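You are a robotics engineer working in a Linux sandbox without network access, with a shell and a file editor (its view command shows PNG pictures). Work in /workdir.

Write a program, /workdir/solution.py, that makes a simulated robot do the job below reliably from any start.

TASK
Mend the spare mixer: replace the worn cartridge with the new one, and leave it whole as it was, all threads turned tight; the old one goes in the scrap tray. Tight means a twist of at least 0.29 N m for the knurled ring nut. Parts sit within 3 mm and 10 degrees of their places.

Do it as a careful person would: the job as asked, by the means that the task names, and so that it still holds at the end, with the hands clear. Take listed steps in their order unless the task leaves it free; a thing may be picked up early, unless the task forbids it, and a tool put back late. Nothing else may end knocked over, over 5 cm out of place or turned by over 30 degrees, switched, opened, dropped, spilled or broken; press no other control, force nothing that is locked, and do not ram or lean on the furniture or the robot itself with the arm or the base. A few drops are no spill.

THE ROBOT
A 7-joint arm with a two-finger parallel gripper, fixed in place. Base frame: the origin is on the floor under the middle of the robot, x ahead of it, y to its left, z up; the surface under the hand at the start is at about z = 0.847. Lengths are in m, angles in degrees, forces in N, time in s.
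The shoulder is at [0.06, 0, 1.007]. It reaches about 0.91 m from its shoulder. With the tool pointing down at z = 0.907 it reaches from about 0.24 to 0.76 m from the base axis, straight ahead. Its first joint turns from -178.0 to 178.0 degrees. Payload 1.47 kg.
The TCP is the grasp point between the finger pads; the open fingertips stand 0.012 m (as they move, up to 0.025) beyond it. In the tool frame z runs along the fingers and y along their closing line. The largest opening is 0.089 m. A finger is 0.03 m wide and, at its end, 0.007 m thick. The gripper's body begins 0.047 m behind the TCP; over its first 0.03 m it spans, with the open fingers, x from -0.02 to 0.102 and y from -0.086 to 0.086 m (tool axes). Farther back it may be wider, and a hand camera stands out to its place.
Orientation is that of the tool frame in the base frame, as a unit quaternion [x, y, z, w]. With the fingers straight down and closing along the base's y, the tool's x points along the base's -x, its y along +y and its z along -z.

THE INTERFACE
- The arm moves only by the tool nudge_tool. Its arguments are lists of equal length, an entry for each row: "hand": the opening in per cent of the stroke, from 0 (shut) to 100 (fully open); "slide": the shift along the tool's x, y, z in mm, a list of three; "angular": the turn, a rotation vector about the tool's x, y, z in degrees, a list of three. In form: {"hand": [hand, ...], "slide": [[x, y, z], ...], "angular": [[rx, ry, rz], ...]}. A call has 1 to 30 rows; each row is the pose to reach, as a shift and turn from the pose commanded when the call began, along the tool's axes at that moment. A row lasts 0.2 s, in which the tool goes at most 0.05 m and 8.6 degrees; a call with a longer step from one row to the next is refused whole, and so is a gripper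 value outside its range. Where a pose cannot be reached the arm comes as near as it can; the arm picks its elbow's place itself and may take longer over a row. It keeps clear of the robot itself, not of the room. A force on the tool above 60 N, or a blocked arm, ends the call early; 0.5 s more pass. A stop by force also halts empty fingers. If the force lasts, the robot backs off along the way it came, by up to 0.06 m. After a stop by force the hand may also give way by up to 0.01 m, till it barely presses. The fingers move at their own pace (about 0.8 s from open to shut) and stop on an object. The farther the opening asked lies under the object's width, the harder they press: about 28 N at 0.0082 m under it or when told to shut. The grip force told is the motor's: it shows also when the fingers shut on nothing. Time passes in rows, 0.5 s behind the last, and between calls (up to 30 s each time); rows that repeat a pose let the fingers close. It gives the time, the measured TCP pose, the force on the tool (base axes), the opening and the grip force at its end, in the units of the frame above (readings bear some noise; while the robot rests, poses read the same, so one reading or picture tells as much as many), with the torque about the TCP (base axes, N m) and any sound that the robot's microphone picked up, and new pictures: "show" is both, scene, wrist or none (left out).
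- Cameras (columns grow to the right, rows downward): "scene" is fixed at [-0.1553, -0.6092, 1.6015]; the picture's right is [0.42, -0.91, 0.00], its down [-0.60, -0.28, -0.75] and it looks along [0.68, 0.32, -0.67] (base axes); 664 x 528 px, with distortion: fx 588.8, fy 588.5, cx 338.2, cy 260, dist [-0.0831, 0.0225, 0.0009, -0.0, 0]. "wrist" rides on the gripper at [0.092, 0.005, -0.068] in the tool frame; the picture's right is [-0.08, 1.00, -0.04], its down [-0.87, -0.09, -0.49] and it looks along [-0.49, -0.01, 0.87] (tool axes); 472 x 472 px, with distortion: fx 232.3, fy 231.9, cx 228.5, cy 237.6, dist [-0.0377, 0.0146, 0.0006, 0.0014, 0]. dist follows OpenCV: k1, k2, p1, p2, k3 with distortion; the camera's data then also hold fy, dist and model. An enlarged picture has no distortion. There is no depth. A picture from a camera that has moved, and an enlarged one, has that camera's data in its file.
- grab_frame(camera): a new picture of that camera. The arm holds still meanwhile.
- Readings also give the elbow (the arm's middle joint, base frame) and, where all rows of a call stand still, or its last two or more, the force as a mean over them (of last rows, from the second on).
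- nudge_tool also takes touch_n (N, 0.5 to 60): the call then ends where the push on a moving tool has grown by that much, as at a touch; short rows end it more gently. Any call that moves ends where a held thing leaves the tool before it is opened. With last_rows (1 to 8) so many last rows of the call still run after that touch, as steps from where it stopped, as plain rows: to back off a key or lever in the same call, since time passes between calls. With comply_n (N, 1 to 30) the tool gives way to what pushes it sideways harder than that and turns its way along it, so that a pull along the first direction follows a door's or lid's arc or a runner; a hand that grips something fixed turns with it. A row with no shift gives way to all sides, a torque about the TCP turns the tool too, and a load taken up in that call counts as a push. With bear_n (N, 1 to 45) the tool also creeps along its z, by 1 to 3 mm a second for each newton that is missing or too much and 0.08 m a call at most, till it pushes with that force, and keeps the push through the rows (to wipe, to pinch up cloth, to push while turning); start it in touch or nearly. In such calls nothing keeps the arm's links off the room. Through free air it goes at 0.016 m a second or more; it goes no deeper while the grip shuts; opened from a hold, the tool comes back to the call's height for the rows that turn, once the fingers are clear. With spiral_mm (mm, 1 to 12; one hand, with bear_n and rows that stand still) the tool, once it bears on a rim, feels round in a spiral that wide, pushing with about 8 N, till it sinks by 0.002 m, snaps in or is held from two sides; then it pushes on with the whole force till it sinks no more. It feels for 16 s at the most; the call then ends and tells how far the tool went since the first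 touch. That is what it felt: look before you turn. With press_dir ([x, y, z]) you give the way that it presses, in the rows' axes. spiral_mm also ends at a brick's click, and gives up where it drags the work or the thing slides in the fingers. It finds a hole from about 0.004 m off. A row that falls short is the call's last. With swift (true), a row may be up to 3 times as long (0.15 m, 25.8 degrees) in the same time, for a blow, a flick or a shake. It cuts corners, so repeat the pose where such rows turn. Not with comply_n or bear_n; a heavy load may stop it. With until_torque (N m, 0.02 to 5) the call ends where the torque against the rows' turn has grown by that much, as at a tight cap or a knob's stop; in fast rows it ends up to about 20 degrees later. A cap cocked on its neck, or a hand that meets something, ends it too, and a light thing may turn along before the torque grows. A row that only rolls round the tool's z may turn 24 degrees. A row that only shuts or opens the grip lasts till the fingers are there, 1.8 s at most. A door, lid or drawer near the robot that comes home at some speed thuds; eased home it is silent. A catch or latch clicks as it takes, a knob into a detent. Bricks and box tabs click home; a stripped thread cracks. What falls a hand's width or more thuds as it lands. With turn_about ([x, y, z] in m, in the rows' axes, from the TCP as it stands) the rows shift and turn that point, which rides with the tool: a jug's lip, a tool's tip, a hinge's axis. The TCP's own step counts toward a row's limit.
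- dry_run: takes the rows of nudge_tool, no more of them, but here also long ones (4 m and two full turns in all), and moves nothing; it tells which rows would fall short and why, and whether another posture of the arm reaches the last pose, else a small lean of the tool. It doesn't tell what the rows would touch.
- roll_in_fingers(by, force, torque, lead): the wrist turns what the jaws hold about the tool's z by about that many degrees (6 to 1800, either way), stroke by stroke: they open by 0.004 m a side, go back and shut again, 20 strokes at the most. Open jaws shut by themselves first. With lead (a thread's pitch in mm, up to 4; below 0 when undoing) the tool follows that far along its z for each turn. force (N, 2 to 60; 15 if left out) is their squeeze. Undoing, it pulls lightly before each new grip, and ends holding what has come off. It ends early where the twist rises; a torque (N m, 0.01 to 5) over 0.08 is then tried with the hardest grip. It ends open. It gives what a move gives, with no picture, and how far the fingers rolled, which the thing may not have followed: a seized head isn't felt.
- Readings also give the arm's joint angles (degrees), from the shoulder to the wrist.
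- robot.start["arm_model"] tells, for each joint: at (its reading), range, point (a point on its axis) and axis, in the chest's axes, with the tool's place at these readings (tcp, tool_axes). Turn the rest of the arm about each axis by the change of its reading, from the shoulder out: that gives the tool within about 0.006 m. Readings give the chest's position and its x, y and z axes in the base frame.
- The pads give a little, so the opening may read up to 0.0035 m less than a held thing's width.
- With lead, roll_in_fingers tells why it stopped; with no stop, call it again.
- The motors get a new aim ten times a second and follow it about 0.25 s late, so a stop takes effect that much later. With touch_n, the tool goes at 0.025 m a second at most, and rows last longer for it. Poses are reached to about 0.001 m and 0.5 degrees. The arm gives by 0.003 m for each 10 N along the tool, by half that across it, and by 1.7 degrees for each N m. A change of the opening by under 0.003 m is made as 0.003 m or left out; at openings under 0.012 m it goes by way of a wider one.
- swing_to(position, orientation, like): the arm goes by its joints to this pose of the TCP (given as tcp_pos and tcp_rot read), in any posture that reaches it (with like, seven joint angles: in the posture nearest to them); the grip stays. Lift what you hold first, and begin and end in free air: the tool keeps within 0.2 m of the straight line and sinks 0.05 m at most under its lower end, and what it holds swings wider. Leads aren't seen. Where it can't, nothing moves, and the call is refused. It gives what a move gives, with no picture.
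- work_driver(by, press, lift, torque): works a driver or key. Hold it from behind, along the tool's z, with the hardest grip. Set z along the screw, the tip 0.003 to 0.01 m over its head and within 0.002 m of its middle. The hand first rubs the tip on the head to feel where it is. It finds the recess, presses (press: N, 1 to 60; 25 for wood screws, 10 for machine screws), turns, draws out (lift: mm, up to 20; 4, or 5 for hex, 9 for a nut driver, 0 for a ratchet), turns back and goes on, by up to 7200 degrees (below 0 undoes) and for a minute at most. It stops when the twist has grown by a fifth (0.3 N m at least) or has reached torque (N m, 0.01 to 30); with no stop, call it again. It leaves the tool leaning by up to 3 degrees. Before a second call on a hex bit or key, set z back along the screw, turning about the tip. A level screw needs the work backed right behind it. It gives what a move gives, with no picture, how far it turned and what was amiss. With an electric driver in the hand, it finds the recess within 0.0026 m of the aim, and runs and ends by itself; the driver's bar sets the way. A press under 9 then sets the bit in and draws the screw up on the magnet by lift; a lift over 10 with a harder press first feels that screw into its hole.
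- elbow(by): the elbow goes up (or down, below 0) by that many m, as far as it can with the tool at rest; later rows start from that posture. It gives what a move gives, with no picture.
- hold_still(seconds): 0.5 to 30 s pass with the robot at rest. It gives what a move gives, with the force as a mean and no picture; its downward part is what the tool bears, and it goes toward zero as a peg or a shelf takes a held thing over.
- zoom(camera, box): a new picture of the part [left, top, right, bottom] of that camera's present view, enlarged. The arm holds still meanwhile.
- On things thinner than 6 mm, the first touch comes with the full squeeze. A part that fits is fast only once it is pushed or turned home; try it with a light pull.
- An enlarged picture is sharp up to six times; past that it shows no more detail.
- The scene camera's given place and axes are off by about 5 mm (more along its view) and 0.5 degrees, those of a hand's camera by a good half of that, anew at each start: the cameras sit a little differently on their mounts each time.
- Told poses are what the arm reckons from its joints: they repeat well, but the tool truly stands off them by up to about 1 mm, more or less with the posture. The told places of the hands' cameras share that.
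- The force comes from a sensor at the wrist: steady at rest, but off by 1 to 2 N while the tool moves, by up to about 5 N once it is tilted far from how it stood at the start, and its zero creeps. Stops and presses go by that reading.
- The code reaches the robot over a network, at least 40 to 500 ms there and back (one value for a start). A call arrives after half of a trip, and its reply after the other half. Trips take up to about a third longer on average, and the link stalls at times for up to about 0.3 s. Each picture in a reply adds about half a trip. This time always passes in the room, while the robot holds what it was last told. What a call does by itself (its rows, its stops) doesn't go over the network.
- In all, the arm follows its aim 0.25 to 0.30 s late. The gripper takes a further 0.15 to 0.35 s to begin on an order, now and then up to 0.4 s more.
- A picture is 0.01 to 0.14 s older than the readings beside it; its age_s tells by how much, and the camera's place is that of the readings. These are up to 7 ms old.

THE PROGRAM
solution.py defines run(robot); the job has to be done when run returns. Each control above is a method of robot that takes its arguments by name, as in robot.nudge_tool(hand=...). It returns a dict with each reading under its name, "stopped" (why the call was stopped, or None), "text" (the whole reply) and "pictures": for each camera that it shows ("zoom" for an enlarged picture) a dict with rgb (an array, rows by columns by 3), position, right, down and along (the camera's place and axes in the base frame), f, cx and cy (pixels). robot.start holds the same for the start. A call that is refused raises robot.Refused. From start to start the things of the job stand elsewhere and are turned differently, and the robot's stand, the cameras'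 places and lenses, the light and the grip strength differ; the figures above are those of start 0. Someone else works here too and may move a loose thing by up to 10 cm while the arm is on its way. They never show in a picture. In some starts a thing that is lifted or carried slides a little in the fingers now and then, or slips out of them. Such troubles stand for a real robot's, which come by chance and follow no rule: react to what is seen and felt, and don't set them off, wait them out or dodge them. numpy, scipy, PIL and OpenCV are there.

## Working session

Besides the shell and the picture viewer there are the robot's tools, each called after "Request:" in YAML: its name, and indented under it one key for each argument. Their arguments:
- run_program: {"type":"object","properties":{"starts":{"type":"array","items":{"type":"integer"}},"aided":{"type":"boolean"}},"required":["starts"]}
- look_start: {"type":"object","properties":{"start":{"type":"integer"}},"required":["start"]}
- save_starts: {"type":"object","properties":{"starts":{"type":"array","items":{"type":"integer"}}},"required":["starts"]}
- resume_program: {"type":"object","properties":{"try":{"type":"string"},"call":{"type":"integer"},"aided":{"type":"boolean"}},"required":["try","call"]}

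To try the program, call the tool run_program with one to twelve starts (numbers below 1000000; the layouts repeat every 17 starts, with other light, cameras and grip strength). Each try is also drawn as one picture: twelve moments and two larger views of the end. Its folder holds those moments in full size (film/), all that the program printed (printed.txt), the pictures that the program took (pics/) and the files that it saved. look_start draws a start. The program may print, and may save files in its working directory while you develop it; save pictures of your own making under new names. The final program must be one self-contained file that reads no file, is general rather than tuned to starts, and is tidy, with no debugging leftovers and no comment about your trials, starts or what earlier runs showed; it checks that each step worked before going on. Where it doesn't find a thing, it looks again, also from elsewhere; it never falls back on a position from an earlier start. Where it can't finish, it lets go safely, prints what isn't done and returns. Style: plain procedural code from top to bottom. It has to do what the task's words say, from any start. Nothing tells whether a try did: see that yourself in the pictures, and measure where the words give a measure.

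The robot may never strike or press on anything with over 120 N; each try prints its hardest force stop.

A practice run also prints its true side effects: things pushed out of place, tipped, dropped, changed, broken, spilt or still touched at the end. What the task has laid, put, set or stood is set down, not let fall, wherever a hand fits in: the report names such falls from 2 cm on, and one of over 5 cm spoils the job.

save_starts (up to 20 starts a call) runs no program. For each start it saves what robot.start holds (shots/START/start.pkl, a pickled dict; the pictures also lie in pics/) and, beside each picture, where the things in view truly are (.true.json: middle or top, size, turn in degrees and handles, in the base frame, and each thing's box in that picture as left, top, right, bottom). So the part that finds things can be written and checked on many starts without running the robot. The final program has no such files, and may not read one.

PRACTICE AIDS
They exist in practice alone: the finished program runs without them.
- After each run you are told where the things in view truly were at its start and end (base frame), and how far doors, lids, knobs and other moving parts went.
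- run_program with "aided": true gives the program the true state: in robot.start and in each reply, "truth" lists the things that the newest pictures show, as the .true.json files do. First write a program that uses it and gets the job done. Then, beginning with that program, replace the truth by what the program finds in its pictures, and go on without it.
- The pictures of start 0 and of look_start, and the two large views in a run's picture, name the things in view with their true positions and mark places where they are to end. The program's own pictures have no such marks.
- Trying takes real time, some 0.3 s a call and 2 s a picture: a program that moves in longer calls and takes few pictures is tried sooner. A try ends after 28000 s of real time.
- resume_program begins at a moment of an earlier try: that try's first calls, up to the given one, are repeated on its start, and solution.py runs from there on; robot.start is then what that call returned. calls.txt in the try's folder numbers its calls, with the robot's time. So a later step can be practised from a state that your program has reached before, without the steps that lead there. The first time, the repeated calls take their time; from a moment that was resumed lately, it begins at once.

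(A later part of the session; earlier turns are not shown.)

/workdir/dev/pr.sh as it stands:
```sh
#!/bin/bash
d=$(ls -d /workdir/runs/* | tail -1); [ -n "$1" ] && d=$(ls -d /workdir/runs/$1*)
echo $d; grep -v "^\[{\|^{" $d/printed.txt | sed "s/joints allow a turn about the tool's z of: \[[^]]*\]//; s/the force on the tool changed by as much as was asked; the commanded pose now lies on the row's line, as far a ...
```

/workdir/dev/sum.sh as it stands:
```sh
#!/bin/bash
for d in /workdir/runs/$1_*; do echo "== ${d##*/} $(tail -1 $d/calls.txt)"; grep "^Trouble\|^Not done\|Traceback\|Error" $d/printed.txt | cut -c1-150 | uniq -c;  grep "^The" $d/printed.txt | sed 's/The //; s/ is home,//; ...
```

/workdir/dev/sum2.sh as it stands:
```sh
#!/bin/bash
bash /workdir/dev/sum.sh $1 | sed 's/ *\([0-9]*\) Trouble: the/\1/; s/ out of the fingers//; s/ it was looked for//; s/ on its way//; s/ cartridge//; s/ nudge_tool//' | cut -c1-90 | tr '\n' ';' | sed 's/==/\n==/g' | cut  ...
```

Request:
run_program:
  starts: [2056,2042]
  aided: true

```text
start 2056: the program ran to its end; ended at 1504 s after 685 calls; force stops 0; side effects: none; picture: runs/036_start2056/film.png
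truly, at the start (base frame, m): new cartridge middle [0.451, -0.575, 0.622], turned 133.0 degrees; chrome shroud middle [0.52, -0.422, 0.683], turned -135.0 degrees; mixer lever middle [0.501, -0.402, 0.714], turned -135.0 degrees; scrap tray top [0.271, -0.568, 0.598], turned 102.0 degrees; shampoo bottle middle [0.155, -0.38, 0.704], turned 103.0 degrees; scrap tray middle [0.271, -0.568, 0.605], turned 102.0 degrees
truly, at the end (base frame, m): new cartridge middle [0.519, -0.421, 0.69], turned -135.0 degrees; knurled ring nut middle [0.52, -0.422, 0.682], turned -14.0 degrees; chrome shroud middle [0.52, -0.422, 0.683], turned -136.0 degrees; mixer lever middle [0.501, -0.403, 0.714], turned -135.0 degrees; worn cartridge middle [0.272, -0.564, 0.625], turned -150.0 degrees; scrap tray top [0.271, -0.568, 0.598], turned 102.0 degrees; leaflet middle [0.719, -0.632, 0.716], turned -124.0 degrees; shampoo bottle middle [0.155, -0.38, 0.704], turned 103.0 degrees; scrap tray middle [0.271, -0.568, 0.605], turned 102.0 degrees

start 2042: the program ran to its end; ended at 1250 s after 633 calls; force stops 0; side effects: none; picture: runs/036_start2042/film.png
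truly, at the start (base frame, m): new cartridge middle [0.248, -0.48, 0.793], turned 89.0 degrees; chrome shroud middle [0.427, -0.522, 0.873], turned -149.0 degrees; mixer lever middle [0.411, -0.495, 0.913], turned -149.0 degrees; scrap tray top [0.241, -0.648, 0.762], turned 83.0 degrees; cotton pad pack middle [0.096, -0.454, 0.823], turned 145.0 degrees; bath salt box middle [-0.063, -0.634, 0.81], turned -159.0 degrees
truly, at the end (base frame, m): new cartridge middle [0.426, -0.52, 0.881], turned -150.0 degrees; knurled ring nut middle [0.427, -0.522, 0.871], turned 124.0 degrees; chrome shroud middle [0.427, -0.522, 0.873], turned -147.0 degrees; mixer lever middle [0.411, -0.495, 0.913], turned -150.0 degrees; worn cartridge middle [0.245, -0.626, 0.797], turned 105.0 degrees; scrap tray top [0.241, -0.648, 0.762], turned 83.0 degrees; scrap tray middle [0.241, -0.648, 0.771], turned 83.0 degrees; hand cream tube middle [0.681, -0.57, 0.831], turned -133.0 degrees; cotton pad pack middle [0.096, -0.454, 0.823], turned 145.0 degrees; leaflet middle [0.46, -0.864, 0.896], turned -158.0 degrees
```

```bash
cd /workdir && cp dev/core.py solution.py; bash dev/sum2.sh 036; bash dev/pr.sh 036_start2056 180 | grep "adopt\|feel_top(worn" | tail -2;  bash dev/pr.sh 036_start2056 180 | sed -n '/persist(refit, new/,/persist(screw_on/p' | grep -v "swing\|survey\|step" | head -30; bash dev/pr.sh 036_start2042 170 | sed -n '/persist(refit, shroud/,/persist(refit, lever/p' | grep -v "swing\|survey\|step" | sed -n 9,16p
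```

```text
== 036_start2042 633 1250.0 s;      1 Trouble: stopped in row 1: the held thing left the tool; the commanded pose is now;new +0.0|nut 0.4 N m, -0.2|shroud -0.1|lever -0.4|mixer is mended.|;
== 036_start2056 685 1503.9 s;1 lever slipped.;1 lever is not where.;1 lever slipped.;new +0.1|nut 0.4 N m, +0.1|shroud +0.1|lever +0.3|mixer is mended.|;

 adopt(<p[ 520.3 -422.2  594.9] yaw134.5 tilt0.0 sc0.79>, [-0.0, 0.0012, -0.0021, 0.0, 0.0, 0.0]) = None t158 p[ 518.8 -421.4  781.1] w3 l0 F[0.6 0.2 0.2] g0.0 j-21 s[96.2 84.3]
 feel_top(worn cartridge) = 0.7164 t500 p[ 520.6 -421.8  775.6] w3 l-0 F[ 0.4 -0.4  0.2] g0.0 j-21 
>persist(refit, new cartridge)
  truth [([0.451, -0.575, 0.622], 133.0, 0)]
  truth [([0.451, -0.575, 0.622], 133.0, 0)]
  truth [([0.451, -0.575, 0.622], 133.0, 0)]
  truth [([0.451, -0.575, 0.622], 133.0, 0)]
 inspect(new cartridge, [0.45, -0.5762, 0.6219]) = <p[ 449.8 -576.5  595.5] yaw43.4 tilt0.0 sc0.91> t656 p[ 459.1 -552.8  741.9] w-129 l-0 F[ 0.5 -0.2  0.5] g70.0 j-22 
  best_grip(<p[ 449.8 -576.5  595.5] yaw43.4 tilt0.0 sc0.91>) = ([0.6959, -55.9309, 0.6473, -144.3678, 0.0],0.0173,[0.0, 0.0, 1.0]) t656 p[ 459.1 -552.8  741.9] w-129 l-0 F[ 0.5 -0
 grasp(new cartridge) = True t686 p[ 450.2 -576.3  720.7] w-145 l0 F[ 0.1  0.3 -0.6] g17.5 j-18 
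  weigh_up() = True t700 p[ 519.7 -421.5  761.1] w137 l-0 F[ 0.3  0.1 -0.4] g17.5 j0 <p[ -0.8   0.  -53.1] yaw-46.0 tilt1.3 sc0.73>
  ! stopped in row 13: TOUCH t707 p[ 519.  -422.5  715.9] w137 l-1 F[ 1.6 -0.4  0.9] g17.5 j-1
  push(0.7382, 12, [0.26, 0.14, -0.44]) = True t707 p[ 519.  -422.5  715.9] w137 l-1 F[ 1.6 -0.4  0.9] g17.5 j-1 
  push(0.7183, 45, [0.26, 0.14, -0.44]) = True t707 p[ 519.  -422.5  715.9] w137 l-1 F[ 1.6 -0.4  0.9] g17.5 j-1 
  ease([0.26, 0.14, -0.44]) = None t707 p[ 519.  -422.5  715.9] w137 l-1 F[ 1.6 -0.4  0.9] g17.5 j-1 
 put_on() = None t709 p[ 518.2 -422.   715.9] w137 l-1 F[ 1.1 -0.2  0.1] g37.2 j-1 
  push(0, 46, [0.33, -0.08, -0.3]) = False t747 p[ 522.  -423.5  740.5] w3 l2 F[-8.7  7.2 45.9] g0.0 j-19 
  ease([0.33, -0.08, -0.3]) = None t755 p[ 516.5 -419.2  741.3] w3 l0 F[ 1.5 -1.1  3.3] g0.0 j-19 
 feel_top(new cartridge) = 0.7165 t761 p[ 518.9 -421.2  775.8] w3 l0 F[ 0.6  0.  -0.8] g0.0 j-19 
The new cartridge is home, +0.1 mm off the former height.
>persist(screw_on, nut)
  ! stopped in row 24: TOUCH t920 p[ 426.4 -521.7  887.3] w-26 l0 F[1.2 0.4 0.7] g51.5 j12
  push(0.8911, 12, [1.09, 0.11, -0.28]) = True t920 p[ 426.4 -521.7  887.3] w-26 l0 F[1.2 0.4 0.7] g51.5 j12 
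  ease([1.09, 0.11, -0.28]) = None t920 p[ 426.4 -521.7  887.3] w-26 l0 F[1.2 0.4 0.7] g51.5 j12 
 put_on() = None t921 p[ 426.4 -521.7  887.3] w-26 l0 F[1.2 0.1 0.3] g72.0 j12 
   ! heard: snap t956 p[ 427.1 -522.2  913.9] w4 l-0 F[-4.2  8.3 38.5] g25.5 j15
  push(0, 46, [1.11, 0.28, 0.29]) = True t956 p[ 427.1 -522.2  913.9] w4 l-0 F[-4.2  8.3 38.5] g25.5 j15 
  ease([1.11, 0.28, 0.29]) = None t964 p[ 426.3 -520.7  914.7] w4 l-2 F[ 2.5 -1.4  3.6] g23.5 j14 
  ! stopped in row 1: the held thing left the tool; the commanded pose is now the measured one t965 p[ 426.3 -520.6  916.5] w4 l-3 F[1.  0.5 0. ] g26.3 j14
```

```bash
cd /workdir && cmp solution.py dev/core.py && cmp solution.py dev/core_v7.py && echo same && wc -l solution.py && python -m py_compile solution.py && grep -n -i -E "open\(|pickle|truth|imwrite|\.save|debug|start [0-9]|trial|TODO" solution.py; ls; ls tries 2>/dev/null | tail -20
```

```text
same
1359 solution.py
275:        trials = np.vstack([q @ play, q @ play + 0.01 * play])
276:        bodies = [nudged(body, x) for x in trials]
280:            cameras = [remount(view, x[8:14] + np.r_[x[14 + 2 * i:16 + 2 * i], 0, 0, 0, 0]) for x in trials]
284:            moved = np.array([project(camera, placed(trial, points)) for camera, trial in zip(cameras, bodies)])
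__pycache__
dev
pics
runs
shots
solution.py
start0
```

```bash
cd /workdir && sed -n 1,480p solution.py
```

```text
"""Replaces the worn cartridge of a mixer tap.

The hand camera finds the work by colour and by fitting the outlines of the parts to its pictures; touch gives the
mixer's exact axis and heights. Lever, shroud and ring nut come off and are stood on free spots, the worn cartridge is
set in the scrap tray, the new one goes in, and the three parts go back on.

Lengths are in metres and angles in degrees. Shapes are in millimetres and are scaled to the mixer at hand.
"""
from itertools import product
from types import SimpleNamespace

import cv2
import numpy as np
from scipy.spatial.transform import Rotation

# A shape has a turned profile ("lathe": radius, z), blocks with and without sharp edges ("bars" and "screens": x0, x1,
# half width, z0, z1, rise along x) and flat circles ("marks": x, y, radius, z). Handle, spout and lug point along x.
LEVER = {"lathe": [(21.3, 0), (21.3, 25.4), (18.25, 28.45)], "bars": [(15, 77.8, 7.2, 21.3, 23.8, 10.2)],
         "marks": [(8.3, 5.1, 2.35, 28.45), (8.3, -5.1, 2.35, 28.45)]}
SHROUD = {"lathe": [(23.8, 0), (23.8, 25.2), (21.8, 28.6)], "marks": [(0, 0, 9.8, 28.6), (0, 0, 21.5, 0)]}
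NUT = {"lathe": [(20.6, 0), (20.6, 21.2)], "marks": [(0, 0, 9.6, 21.2), (0, 0, 17, 0)]}
CARTRIDGE = {"lathe": [(12.65, 1.6), (12.65, 29.45), (9.15, 29.45), (9.15, 46.65)],
             "bars": [(-3.5, 3.5, 3.5, 46.65, 63.4, 0), (10, 16, 2.35, 21.85, 29.3, 0)]}
BOARD = {"bars": [(-60.7, 60.7, 75.75, 0, 15, 0)]}
STAND = {"lathe": [(28.4, 15), (23.8, 24.6), (23.8, 91.2), (16, 110)], "bars": [(-50.5, 70.85, 75.75, 0, 15, 0)],
         "screens": [(0, 112, 11, 50, 88, 0), (-12, 12, 100, 0, 8, 0)]}
MIXER = {"lathe": [(28.4, 15), (23.8, 24.6), (23.8, 91.2), (23.8, 116.4), (21.8, 119.8), (9, 119.8), (9, 124.45),
                   (21.3, 124.45), (21.3, 149.8), (18.25, 152.9)],
         "bars": STAND["bars"] + [(15, 77.8, 7.2, 145.7, 148.3, 10.2)], "screens": STAND["screens"],
         "marks": [(8.3, 5.1, 2.35, 152.9), (8.3, -5.1, 2.35, 152.9)]}

# seat: height of the part's foot on the mixer; top: its own height on the axis; shoulder: the level above which it is
# gripped; width: its width there; waist: the level at which it is gripped when it lies on its side; entry: below this
# height over the seat it can no longer catch on a rim; rests: the tilts and spins in which it can come to rest.
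RING_RESTS = [(0, 0), (90, 0), (180, 0)]
PARTS = {
    "lever": SimpleNamespace(shape=LEVER, seat=124.45, top=28.45, shoulder=0, width=42.2, waist=-3, entry=3.5,
                             rests=[(0, 0), (90, 80), (90, -80), (183, 0)]),
    "shroud": SimpleNamespace(shape=SHROUD, seat=91.2, top=28.6, shoulder=0, width=47.2, waist=16, entry=5,
                              rests=RING_RESTS),
    "nut": SimpleNamespace(shape=NUT, seat=98.5, top=21.2, shoulder=0, width=40.5, waist=16, entry=3, rests=RING_RESTS),
    "worn cartridge": SimpleNamespace(shape=CARTRIDGE, seat=81, top=63.4, shoulder=30, width=18, waist=14, entry=26,
                                      rests=[(0, 0), (90, 60), (90, 135), (90, -135), (90, -60)]),
}
PARTS["new cartridge"] = PARTS["worn cartridge"]
STEM_WIDTH = 0.007
STEM_TOP = 145          # mm
NUT_TIGHT = 92          # mm, foot of the nut when it is screwed home
PITCH = 1.5             # mm

# Log ratios red/green and blue/green, less those of the table: middle and half width.
TINTS = {"table": ((0, 0), (0.052, 0.1)), "wood": ((0.3, -0.19), (0.14, 0.15)),
         "red": ((0.95, -0.05), (0.4, 0.5)), "blue": ((-0.3, 0.7), (0.55, 0.45))}
MIXER_PLAY = [0.01, 0.01, 0.01, 0, 0, 0.05, 0.05, 0.05]       # how far a rough fit of the mixer may be off
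MOUNT_PLAY = [0.002, 0.002, 0.004, 0.004, 0.004, 0.004]     # how far the camera may sit off its data, m and rad

SHOULDER = np.array([0.06, 0, 1.007])
ARM_LENGTH = 0.642              # from the shoulder to the wrist joint
WRIST_UP, WRIST_IN = 0.247, 0.076   # the wrist joint behind the TCP, and off the tool's axis
FLIP = np.diag([1.0, -1, -1])   # between the tool's axes and the hand's, whose z is up when the fingers point down
TIPS = 0.0245                   # nearly shut fingertips beyond the TCP
OPENING = 0.0889
MAX_TWIST = 155
CELL = 0.005
UP = np.array([0, 0, 1.0])

arm = SimpleNamespace()
site = SimpleNamespace()


class Mishap(Exception):
    """A step did not come out as it should."""


# ---------------------------------------------------------------- geometry

def unit(angle):
    return np.array([np.cos(np.radians(angle)), np.sin(np.radians(angle)), 0 * angle]).T


def heading(v):
    return np.degrees(np.arctan2(v[..., 1], v[..., 0]))


def wrap(angle):
    return (angle + 180) % 360 - 180


def apart(a, b):
    return np.linalg.norm((a - b)[..., :2], axis=-1)


def turn(axes, angles):
    return Rotation.from_euler(axes, angles, degrees=True).as_matrix()


def grid(*spans):
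    """All points of a box round zero; a span is half the length and the step."""
    axes = [np.arange(-round(half / step), round(half / step) + 1) * step for half, step in spans]
    return np.stack(np.meshgrid(*axes, indexing="ij"), -1).reshape(-1, len(axes))


def upright(shape, p, yaw, scale):
    """A body: a shape with its place, its turn, and its scale across and along its z."""
    return {"shape": shape, "p": np.array(p, float), "R": turn("z", yaw), "scale": np.array(scale, float)}


def placed(body, points):
    return body["p"] + np.asarray(points) @ (body["R"] * body["scale"][[0, 0, 1]] / 1000).T


def carried(body, p, R):
    """The body as seen from outside a frame that stands at p, R."""
    return dict(body, p=p + R @ body["p"], R=R @ body["R"])


def yaw_of(body):
    return heading(body["R"][:, 0])


def pieces(body):
    """The corner points of the body's convex pieces."""
    shape, groups = body["shape"], []
    for x0, x1, half, z0, z1, rise in shape.get("bars", []) + shape.get("screens", []):
        groups.append([(x, y, z + lift) for x, lift in ((x0, 0), (x1, rise)) for y in (-half, half) for z in (z0, z1)])
    if "lathe" in shape:
        groups.append(np.vstack([r * unit(np.arange(0, 360, 30)) + z * UP for r, z in shape["lathe"]]))
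    return [placed(body, group) for group in groups]


def inside(shape, points, skin=0.3):
    x, y, z = np.moveaxis(points, -1, 0)
    hit = np.zeros(x.shape, bool)
    if "lathe" in shape:
        radii, levels = np.array(shape["lathe"], float).T
        hit = np.hypot(x, y) + skin < np.minimum(*(np.interp(z + dz, levels, radii, 0, 0) for dz in (-skin, skin)))
    for x0, x1, half, z0, z1, rise in shape.get("bars", []) + shape.get("screens", []):
        level = z - rise * (x - x0) / (x1 - x0)
        hit |= (x > x0 + skin) & (x < x1 - skin) & (abs(y) < half - skin) & (level > z0 + skin) & (level < z1 - skin)
    return hit


def outline(shape, eye, step):
    """Points and tangents of those edges of a shape that an eye sees."""
    lathe = shape.get("lathe", [])
    lines, points, tangents = [], [], []
    for (r, z0), (_, z1) in zip(lathe, lathe[1:]):
        if z1 - z0 > 8 and np.hypot(*eye[:2]) > 1.5 * r:
            for side in (1, -1):
                flank = r * unit(heading(eye) + side * np.degrees(np.arccos(r / np.hypot(*eye[:2]))))
                lines.append((flank + z0 * UP, flank + z1 * UP))
    for x0, x1, half, z0, z1, rise in shape.get("bars", []):
        low, top = ([(x0, -half, z), (x1, -half, z + rise), (x1, half, z + rise), (x0, half, z)] for z in (z0, z1))
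        lines += [*zip(top, top[1:] + top[:1]), *zip(low, low[1:] + low[:1]), *zip(low, top)]
    for a, b in np.array(lines, float):
        length = np.linalg.norm(b - a)
        count = int(np.clip(length, 8, 70) / step)
        points.append(a + np.linspace(0.15, 0.85, count)[:, None] * (b - a))
        tangents.append(np.tile((b - a) / length, (count, 1)))
    for x, y, r, z in shape.get("marks", []) + [(0, 0, r, z) for r, z in lathe]:
        angles = np.linspace(0, 360, int(max(6.3 * r, 30) / step), endpoint=False)
        points.append((x, y, z) + r * unit(angles))
        tangents.append(unit(angles + 90))
    points, tangents = np.vstack(points), np.vstack(tangents)
    rays = (eye - points) / np.linalg.norm(eye - points, axis=1)[:, None]
    hidden = inside(shape, points + np.geomspace(0.7, 170, 40)[:, None, None] * rays).any(0)
    seen = ~hidden & (abs((rays * tangents).sum(1)) < 0.96)
    return points[seen], tangents[seen]


# ---------------------------------------------------------------- pictures

def as_view(picture):
    """An undistorted, smoothed picture with its pinhole camera and a field of edge directions."""
    K = np.array([[picture["f"], 0, picture["cx"]], [0, picture.get("fy", picture["f"]), picture["cy"]], [0, 0, 1.0]])
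    rgb = np.ascontiguousarray(picture["rgb"])
    if "dist" in picture:
        maps = cv2.initUndistortRectifyMap(K, np.array(picture["dist"], float), None, K, rgb.shape[1::-1], cv2.CV_32FC1)
        rgb = cv2.remap(rgb, *maps, cv2.INTER_LINEAR, borderMode=cv2.BORDER_REPLICATE)
    tone = cv2.GaussianBlur(rgb.astype(np.float32), (0, 0), 1.0)
    logs = np.log(tone + 12)
    gx, gy = (cv2.Sobel(logs, cv2.CV_32F, *order, scale=0.125) for order in ((1, 0), (0, 1)))
    xx, yy, xy = (gx * gx).sum(2), (gy * gy).sum(2), (gx * gy).sum(2)
    grain = np.sqrt(np.percentile(xx + yy, 35))
    edges = np.dstack([xx - yy, 2 * xy]) / (xx + yy + (3 * grain + 0.01) ** 2)[..., None]
    return {"K": K, "eye": np.array(picture["position"], float),
            "axes": np.array([picture["right"], picture["down"], picture["along"]], float).T,
            "tone": tone, "chroma": cv2.GaussianBlur(logs[..., [0, 2]] - logs[..., [1]], (0, 0), 0.8),
            "grain": grain, "edges": edges.astype(np.float32)}


def remount(view, fix):
    """The view with its camera shifted and turned along its own axes."""
    return dict(view, eye=view["eye"] + view["axes"] @ fix[:3],
                axes=view["axes"] @ Rotation.from_rotvec(fix[3:]).as_matrix())


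def project(view, points):
    h = (points - view["eye"]) @ (view["axes"] @ view["K"].T)
    return h[..., :2] / np.maximum(h[..., 2:], 1e-3)


def sample(image, uv):
    uv = np.clip(uv, -9, 9999).astype(np.float32)
    return cv2.remap(image, uv[..., 0], uv[..., 1], cv2.INTER_LINEAR)


def likeness(view, colour):
    """How like a colour each pixel is, from 0 to 1. The table round the work serves as the white balance."""
    seen = sample(view["chroma"], project(view, site.cells[50:-50:4, 50:-50:4])).reshape(-1, 2)
    seen = seen[seen.any(1)]
    if len(seen) < 20:
        seen = view["chroma"][::20, ::20].reshape(-1, 2)
    table = np.median(seen[seen[:, 0] <= np.percentile(seen[:, 0], 60)], 0)
    middle, width = TINTS[colour]
    return 0.5 ** ((((view["chroma"] - table - middle) / width) ** 2).sum(2) ** 2).astype(np.float32)


def edge_points(view, body, step):
    """The body's visible edge points: in its own frame, in the picture, and their normals there."""
    eye = 1000 * body["R"].T @ (view["eye"] - body["p"]) / body["scale"][[0, 0, 1]]
    points, tangents = outline(body["shape"], eye, step)
    uv = project(view, placed(body, points))
    along = project(view, placed(body, points + 0.1 * tangents)) - uv
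    return points, uv, along[:, ::-1] * [1, -1] / (np.linalg.norm(along, axis=1)[:, None] + 1e-9)


def match(views, bodies, shifts, slack):
    """Moves each body by the shift at which its edges best follow the pictures' and ranks them, best first."""
    fields, ranked = [], []
    for view in views:
        blur = max(1.0, slack * view["K"][0, 0] / np.linalg.norm(bodies[0]["p"] - view["eye"]))
        fields.append(cv2.GaussianBlur(view["edges"], (0, 0), blur) * float(np.hypot(1, blur / 2)))
    for body in bodies:
        total = np.zeros(len(shifts))
        for view, field in zip(views, fields):
            points, _, n = edge_points(view, body, 4.0)
            seen = sample(field, project(view, placed(body, points) + shifts[:, None]))
            along = seen[..., 0] * (n[:, 0] ** 2 - n[:, 1] ** 2) + seen[..., 1] * 2 * n[:, 0] * n[:, 1]
            total += np.minimum(along, 1).mean(1)
        ranked.append(dict(body, p=body["p"] + shifts[total.argmax()], score=total.max() / len(views)))
    return sorted(ranked, key=lambda body: -body["score"])


def nearest_edges(view, uv, normals, reach):
    """For each point the pixels along its normal to the nearest edge, and how clear that edge is."""
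    offsets = np.arange(-np.ceil(reach) - 2, np.ceil(reach) + 2.5, 0.5)
    across, side = uv[:, None] + offsets[:, None] * normals[:, None], normals[:, None, ::-1] * [1, -1]
    line = np.mean([sample(view["tone"], across + k * side) for k in (-3, -1.5, 0, 1.5, 3)], 0)
    step = np.linalg.norm(line[:, 2:] - line[:, :-2], axis=2)
    left, mid, right = step[:, :-2], step[:, 1:-1], step[:, 2:]
    contrast = (mid / (line[:, 2:-2].mean(2) + 12)) ** 2
    clear = contrast / (contrast + (2 * view["grain"] + 0.01) ** 2) * (mid >= left) * (mid > right)
    best = np.arange(len(uv)), (clear * np.exp(-(offsets[2:-2] / reach) ** 2)).argmax(1)
    fraction = 0.25 * (right[best] - left[best]) / np.maximum(2 * mid[best] - left[best] - right[best], 1e-6)
    within = ((uv > reach + 5) & (uv < np.array(view["tone"].shape[1::-1]) - reach - 6)).all(1)
    return offsets[2:-2][best[1]] + np.clip(fraction, -0.5, 0.5), clear[best] * within


def nudged(body, x):
    return dict(body, p=body["p"] + x[:3], R=Rotation.from_rotvec(x[3:6]).as_matrix() @ body["R"],
                scale=body["scale"] + x[6:8])


def refine(views, body, play, slack):
    """Draws the body's edges onto the pictures'; its score is the share of them that land.

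    play tells how far these may be off: place (3), turn (3, rad), scale (2) and the camera's mount (6). Each single
    camera may also be a little off to its sides.
    """
    play = np.diag(np.r_[play, np.zeros(14 - len(play)), [0.0004] * 2 * len(views)])
    play = play[play.any(1)]
    q = np.zeros(len(play))
    for share in (1, 1, 1, 0.7, 0.7, 0.5, 0.5, 0.35, 0.25, 0.2, 0.15, 0.1, 0.1):
        trials = np.vstack([q @ play, q @ play + 0.01 * play])
        bodies = [nudged(body, x) for x in trials]
        A, b, hits = [np.eye(len(q))], [-q], []
        for i, view in enumerate(views):
            reach = max(2.0, share * slack * view["K"][0, 0] / np.linalg.norm(body["p"] - view["eye"]))
            cameras = [remount(view, x[8:14] + np.r_[x[14 + 2 * i:16 + 2 * i], 0, 0, 0, 0]) for x in trials]
            points, uv, normals = edge_points(cameras[0], bodies[0], 1.5)
            miss, clear = nearest_edges(view, uv, normals, reach)
            weight = clear / (1 + (2 * miss / reach) ** 2) / (1.2 + 0.15 * reach)
            moved = np.array([project(camera, placed(trial, points)) for camera, trial in zip(cameras, bodies)])
            A.append(((moved[1:] - uv) * normals).sum(2).T / 0.01 * weight[:, None])
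            b.append(miss * weight)
            hits.append((clear > 0.4) & (abs(miss) < 1.5))
        q += np.linalg.lstsq(np.vstack(A), np.concatenate(b), rcond=None)[0]
    return dict(nudged(body, q @ play), mount=(q @ play)[8:14], score=np.concatenate(hits).mean())


# ---------------------------------------------------------------- the arm

def hand_pose():
    return np.array(arm.reply["tcp_pos"], float), Rotation.from_quat(arm.reply["tcp_rot"]).as_matrix() @ FLIP


def tcp():
    return hand_pose()[0]


def force():
    return np.array(arm.reply.get("mean force", arm.reply["force"]), float)


def stance(p, yaw, lean=0):
    """A pose as radius and bearing from the shoulder, height, the wrist's twist, and the lean toward the camera."""
    bearing = heading(p - SHOULDER)
    return np.stack(np.broadcast_arrays(apart(p, SHOULDER), bearing, p[..., 2], wrap(bearing - yaw), lean), -1)


def stance_now():
    p, R = hand_pose()
    return stance(p, heading(R[:, 1]) - 90, np.degrees(np.arctan2(R[2, 0], R[2, 2])))


def pose_of(stances):
    radius, bearing, z, twist, lean = np.asarray(stances).T
    p = SHOULDER + (radius * unit(bearing).T).T + np.multiply.outer(z - SHOULDER[2], UP)
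    return p, turn("ZY", np.array([bearing - twist, -lean]).T)


def wrists(stances):
    """Where the wrist joint stands in each stance, seen from the shoulder."""
    places, turns = pose_of(stances)
    across = np.cross(turns[..., 2], np.cross(unit(stances[..., 1]), turns[..., 2]))
    across /= np.linalg.norm(across, axis=-1, keepdims=True)
    return places + WRIST_UP * turns[..., 2] - WRIST_IN * across - SHOULDER


def overreach(stances):
    return np.maximum(np.linalg.norm(wrists(stances), axis=-1) - ARM_LENGTH, 0)


def ceiling(stances):
    """The greatest height to which each stance can be raised."""
    x, y, z = wrists(stances).T
    return stances[..., 2] - z + np.sqrt(np.maximum(ARM_LENGTH ** 2 - x ** 2 - y ** 2, 0))


def raised(goal, by):
    return goal + [0, 0, by, 0, 0]


def send(slides, turns=None, **options):
    """Runs rows, keeps track of what is heard and held, and tells why the call stopped, if it did."""
    turns = np.zeros((len(slides), 3)) if turns is None else turns
    arm.reply = arm.robot.nudge_tool(hand=[arm.hand] * len(slides), slide=np.asarray(slides, float).tolist(),
                                     angular=np.asarray(turns, float).tolist(), **options)
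    text, stopped = arm.reply["text"], arm.reply["stopped"]
    if "snap" in text or "pop" in text:
        arm.snapped = text.rfind("snap") > text.rfind("pop")
    if arm.load and ("left the tool" in (stopped or "") or arm.reply["finger_gap"] < 0.003):
        name, arm.load = arm.load["name"], None
        if apart(tcp(), site.stand["p"]) < 0.11:
            site.parts[name] = seated(name)
        raise Mishap(f"the {name} slipped out of the fingers")
    return stopped


def follow(stances, step=0.03, **options):
    """Moves through the stances. A stop is an answer where a touch is asked for, and a mishap elsewhere."""
    path = [stance_now()]
    for goal in stances:
        d = goal - path[-1]
        length = np.linalg.norm([d[0], np.radians(d[1]) * max(goal[0], path[-1][0]), d[2]])
        count = int(max(length / step, np.hypot(d[1] - d[3], d[4]) / 7)) + 1
        path += list(np.linspace(path[-1], goal, count + 1)[1:])
    for chunk in np.array_split(np.array(path[1:]), (len(path) + 22) // 24):
        (p, R), (places, turns) = hand_pose(), pose_of(chunk)
        stopped = send(1000 * (places - p) @ R @ FLIP, Rotation.from_matrix(R.T @ turns).as_rotvec(degrees=True) @ FLIP,
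                       **options)
        if stopped and "touch_n" not in options:
            raise Mishap(stopped)
        if stopped:
            return stopped
    return None


def creep(stances):
    if follow(stances, 0.005, touch_n=5):
        raise Mishap("the hand met something on its way")


def settle(goal):
    """Goes to a stance and takes up what the joints' friction leaves over."""
    follow([goal], 0.015)
    for _ in range(3):
        if np.linalg.norm(tcp() - pose_of(goal)[0]) < 0.0005:
            break
        follow([goal + (stance_now() - goal) * [0.4, 0.4, 0.4, 0, 0]])


def swing(goal):
    """Goes by the joints to a stance in free air, with the elbow up and in line; tells whether the arm could."""
    p, R = pose_of(goal)
    try:
        arm.reply = arm.robot.swing_to(position=p.tolist(), like=[float(goal[1]), 0, 0, 90, 0, 90, float(goal[3])],
                                       orientation=Rotation.from_matrix(R @ FLIP).as_quat().tolist())
    except arm.robot.Refused:
        return False
    return True


def go_to_height(z, step=0.02, **options):
    goal = stance_now()
    goal[2] = z
    return follow([goal], step, **options)


def shift(by):
    """A small step that ends at rest, so that the force reads true."""
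    return send([1000 * np.asarray(by) @ hand_pose()[1] @ FLIP] * 3)


def roll(angle, sink=0, step=22, **options):
    """Turns the wrist clockwise, as seen from above, while it sinks by so many millimetres."""
    shares = np.linspace(0, 1, int(abs(angle) / step) + 2)[1:, None]
    return send(shares * sink * UP, shares * angle * UP, **options)


def jaws(gap):
    arm.hand = float(np.clip(100 * gap / OPENING, 0, 100))
    send([[0, 0, 0]])


def force_at_rest():
    shift([0, 0, 0])
    return force()


def give_way(load):
    """The sideways step that takes most of this load off the tool."""
    return 0.0001 * load * [1, 1, 0] * (np.hypot(*load[:2]) > 2.5)


def ease(zero):
    """Lets the arm's springiness out, so that it does not jump when the fingers open."""
    for _ in range(12):
        load = force() - zero
        if np.linalg.norm(load) < 4:
            break
        shift(give_way(load) + 0.0003 * load[2] * UP)


def push(z, limit, zero):
    """Pushes down ever harder, up to a force, and tells whether the tool got to a height or a snap was heard."""
    for _ in range(25):
        load = force() - zero
        if tcp()[2] < z or arm.snapped:
            return True
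        if load[2] > limit or shift(give_way(load) - min(0.003, 0.0004 * (limit + 4 - load[2])) * UP):
            break
    return False


def pull(z, zero):
    """Pulls the held part up to a height, and tells whether it came.

    Where the shoulder can pull no harder, the elbow goes aside to lighten its load. After that the part is wriggled.
    """
    span, stalls = arm.reply["finger_gap"], 0
    for _ in range(40):
        before, load = tcp()[2], force() - zero
        if stalls > 4 or arm.reply["finger_gap"] < span - 0.004:
            break
        if before > z:
            return True
        shift(give_way(load) + 0.003 * UP)
        if tcp()[2] < before + 0.001 and load[2] - 1.5 < (force() - zero)[2] < -15:
            stalls += 1
            shift(give_way(force() - zero))
            if stalls == 1:
                arm.reply = arm.robot.elbow(by=-0.055)
            else:
                for angle in (6, -12, 6):
                    roll(angle, step=3)
    return False
```

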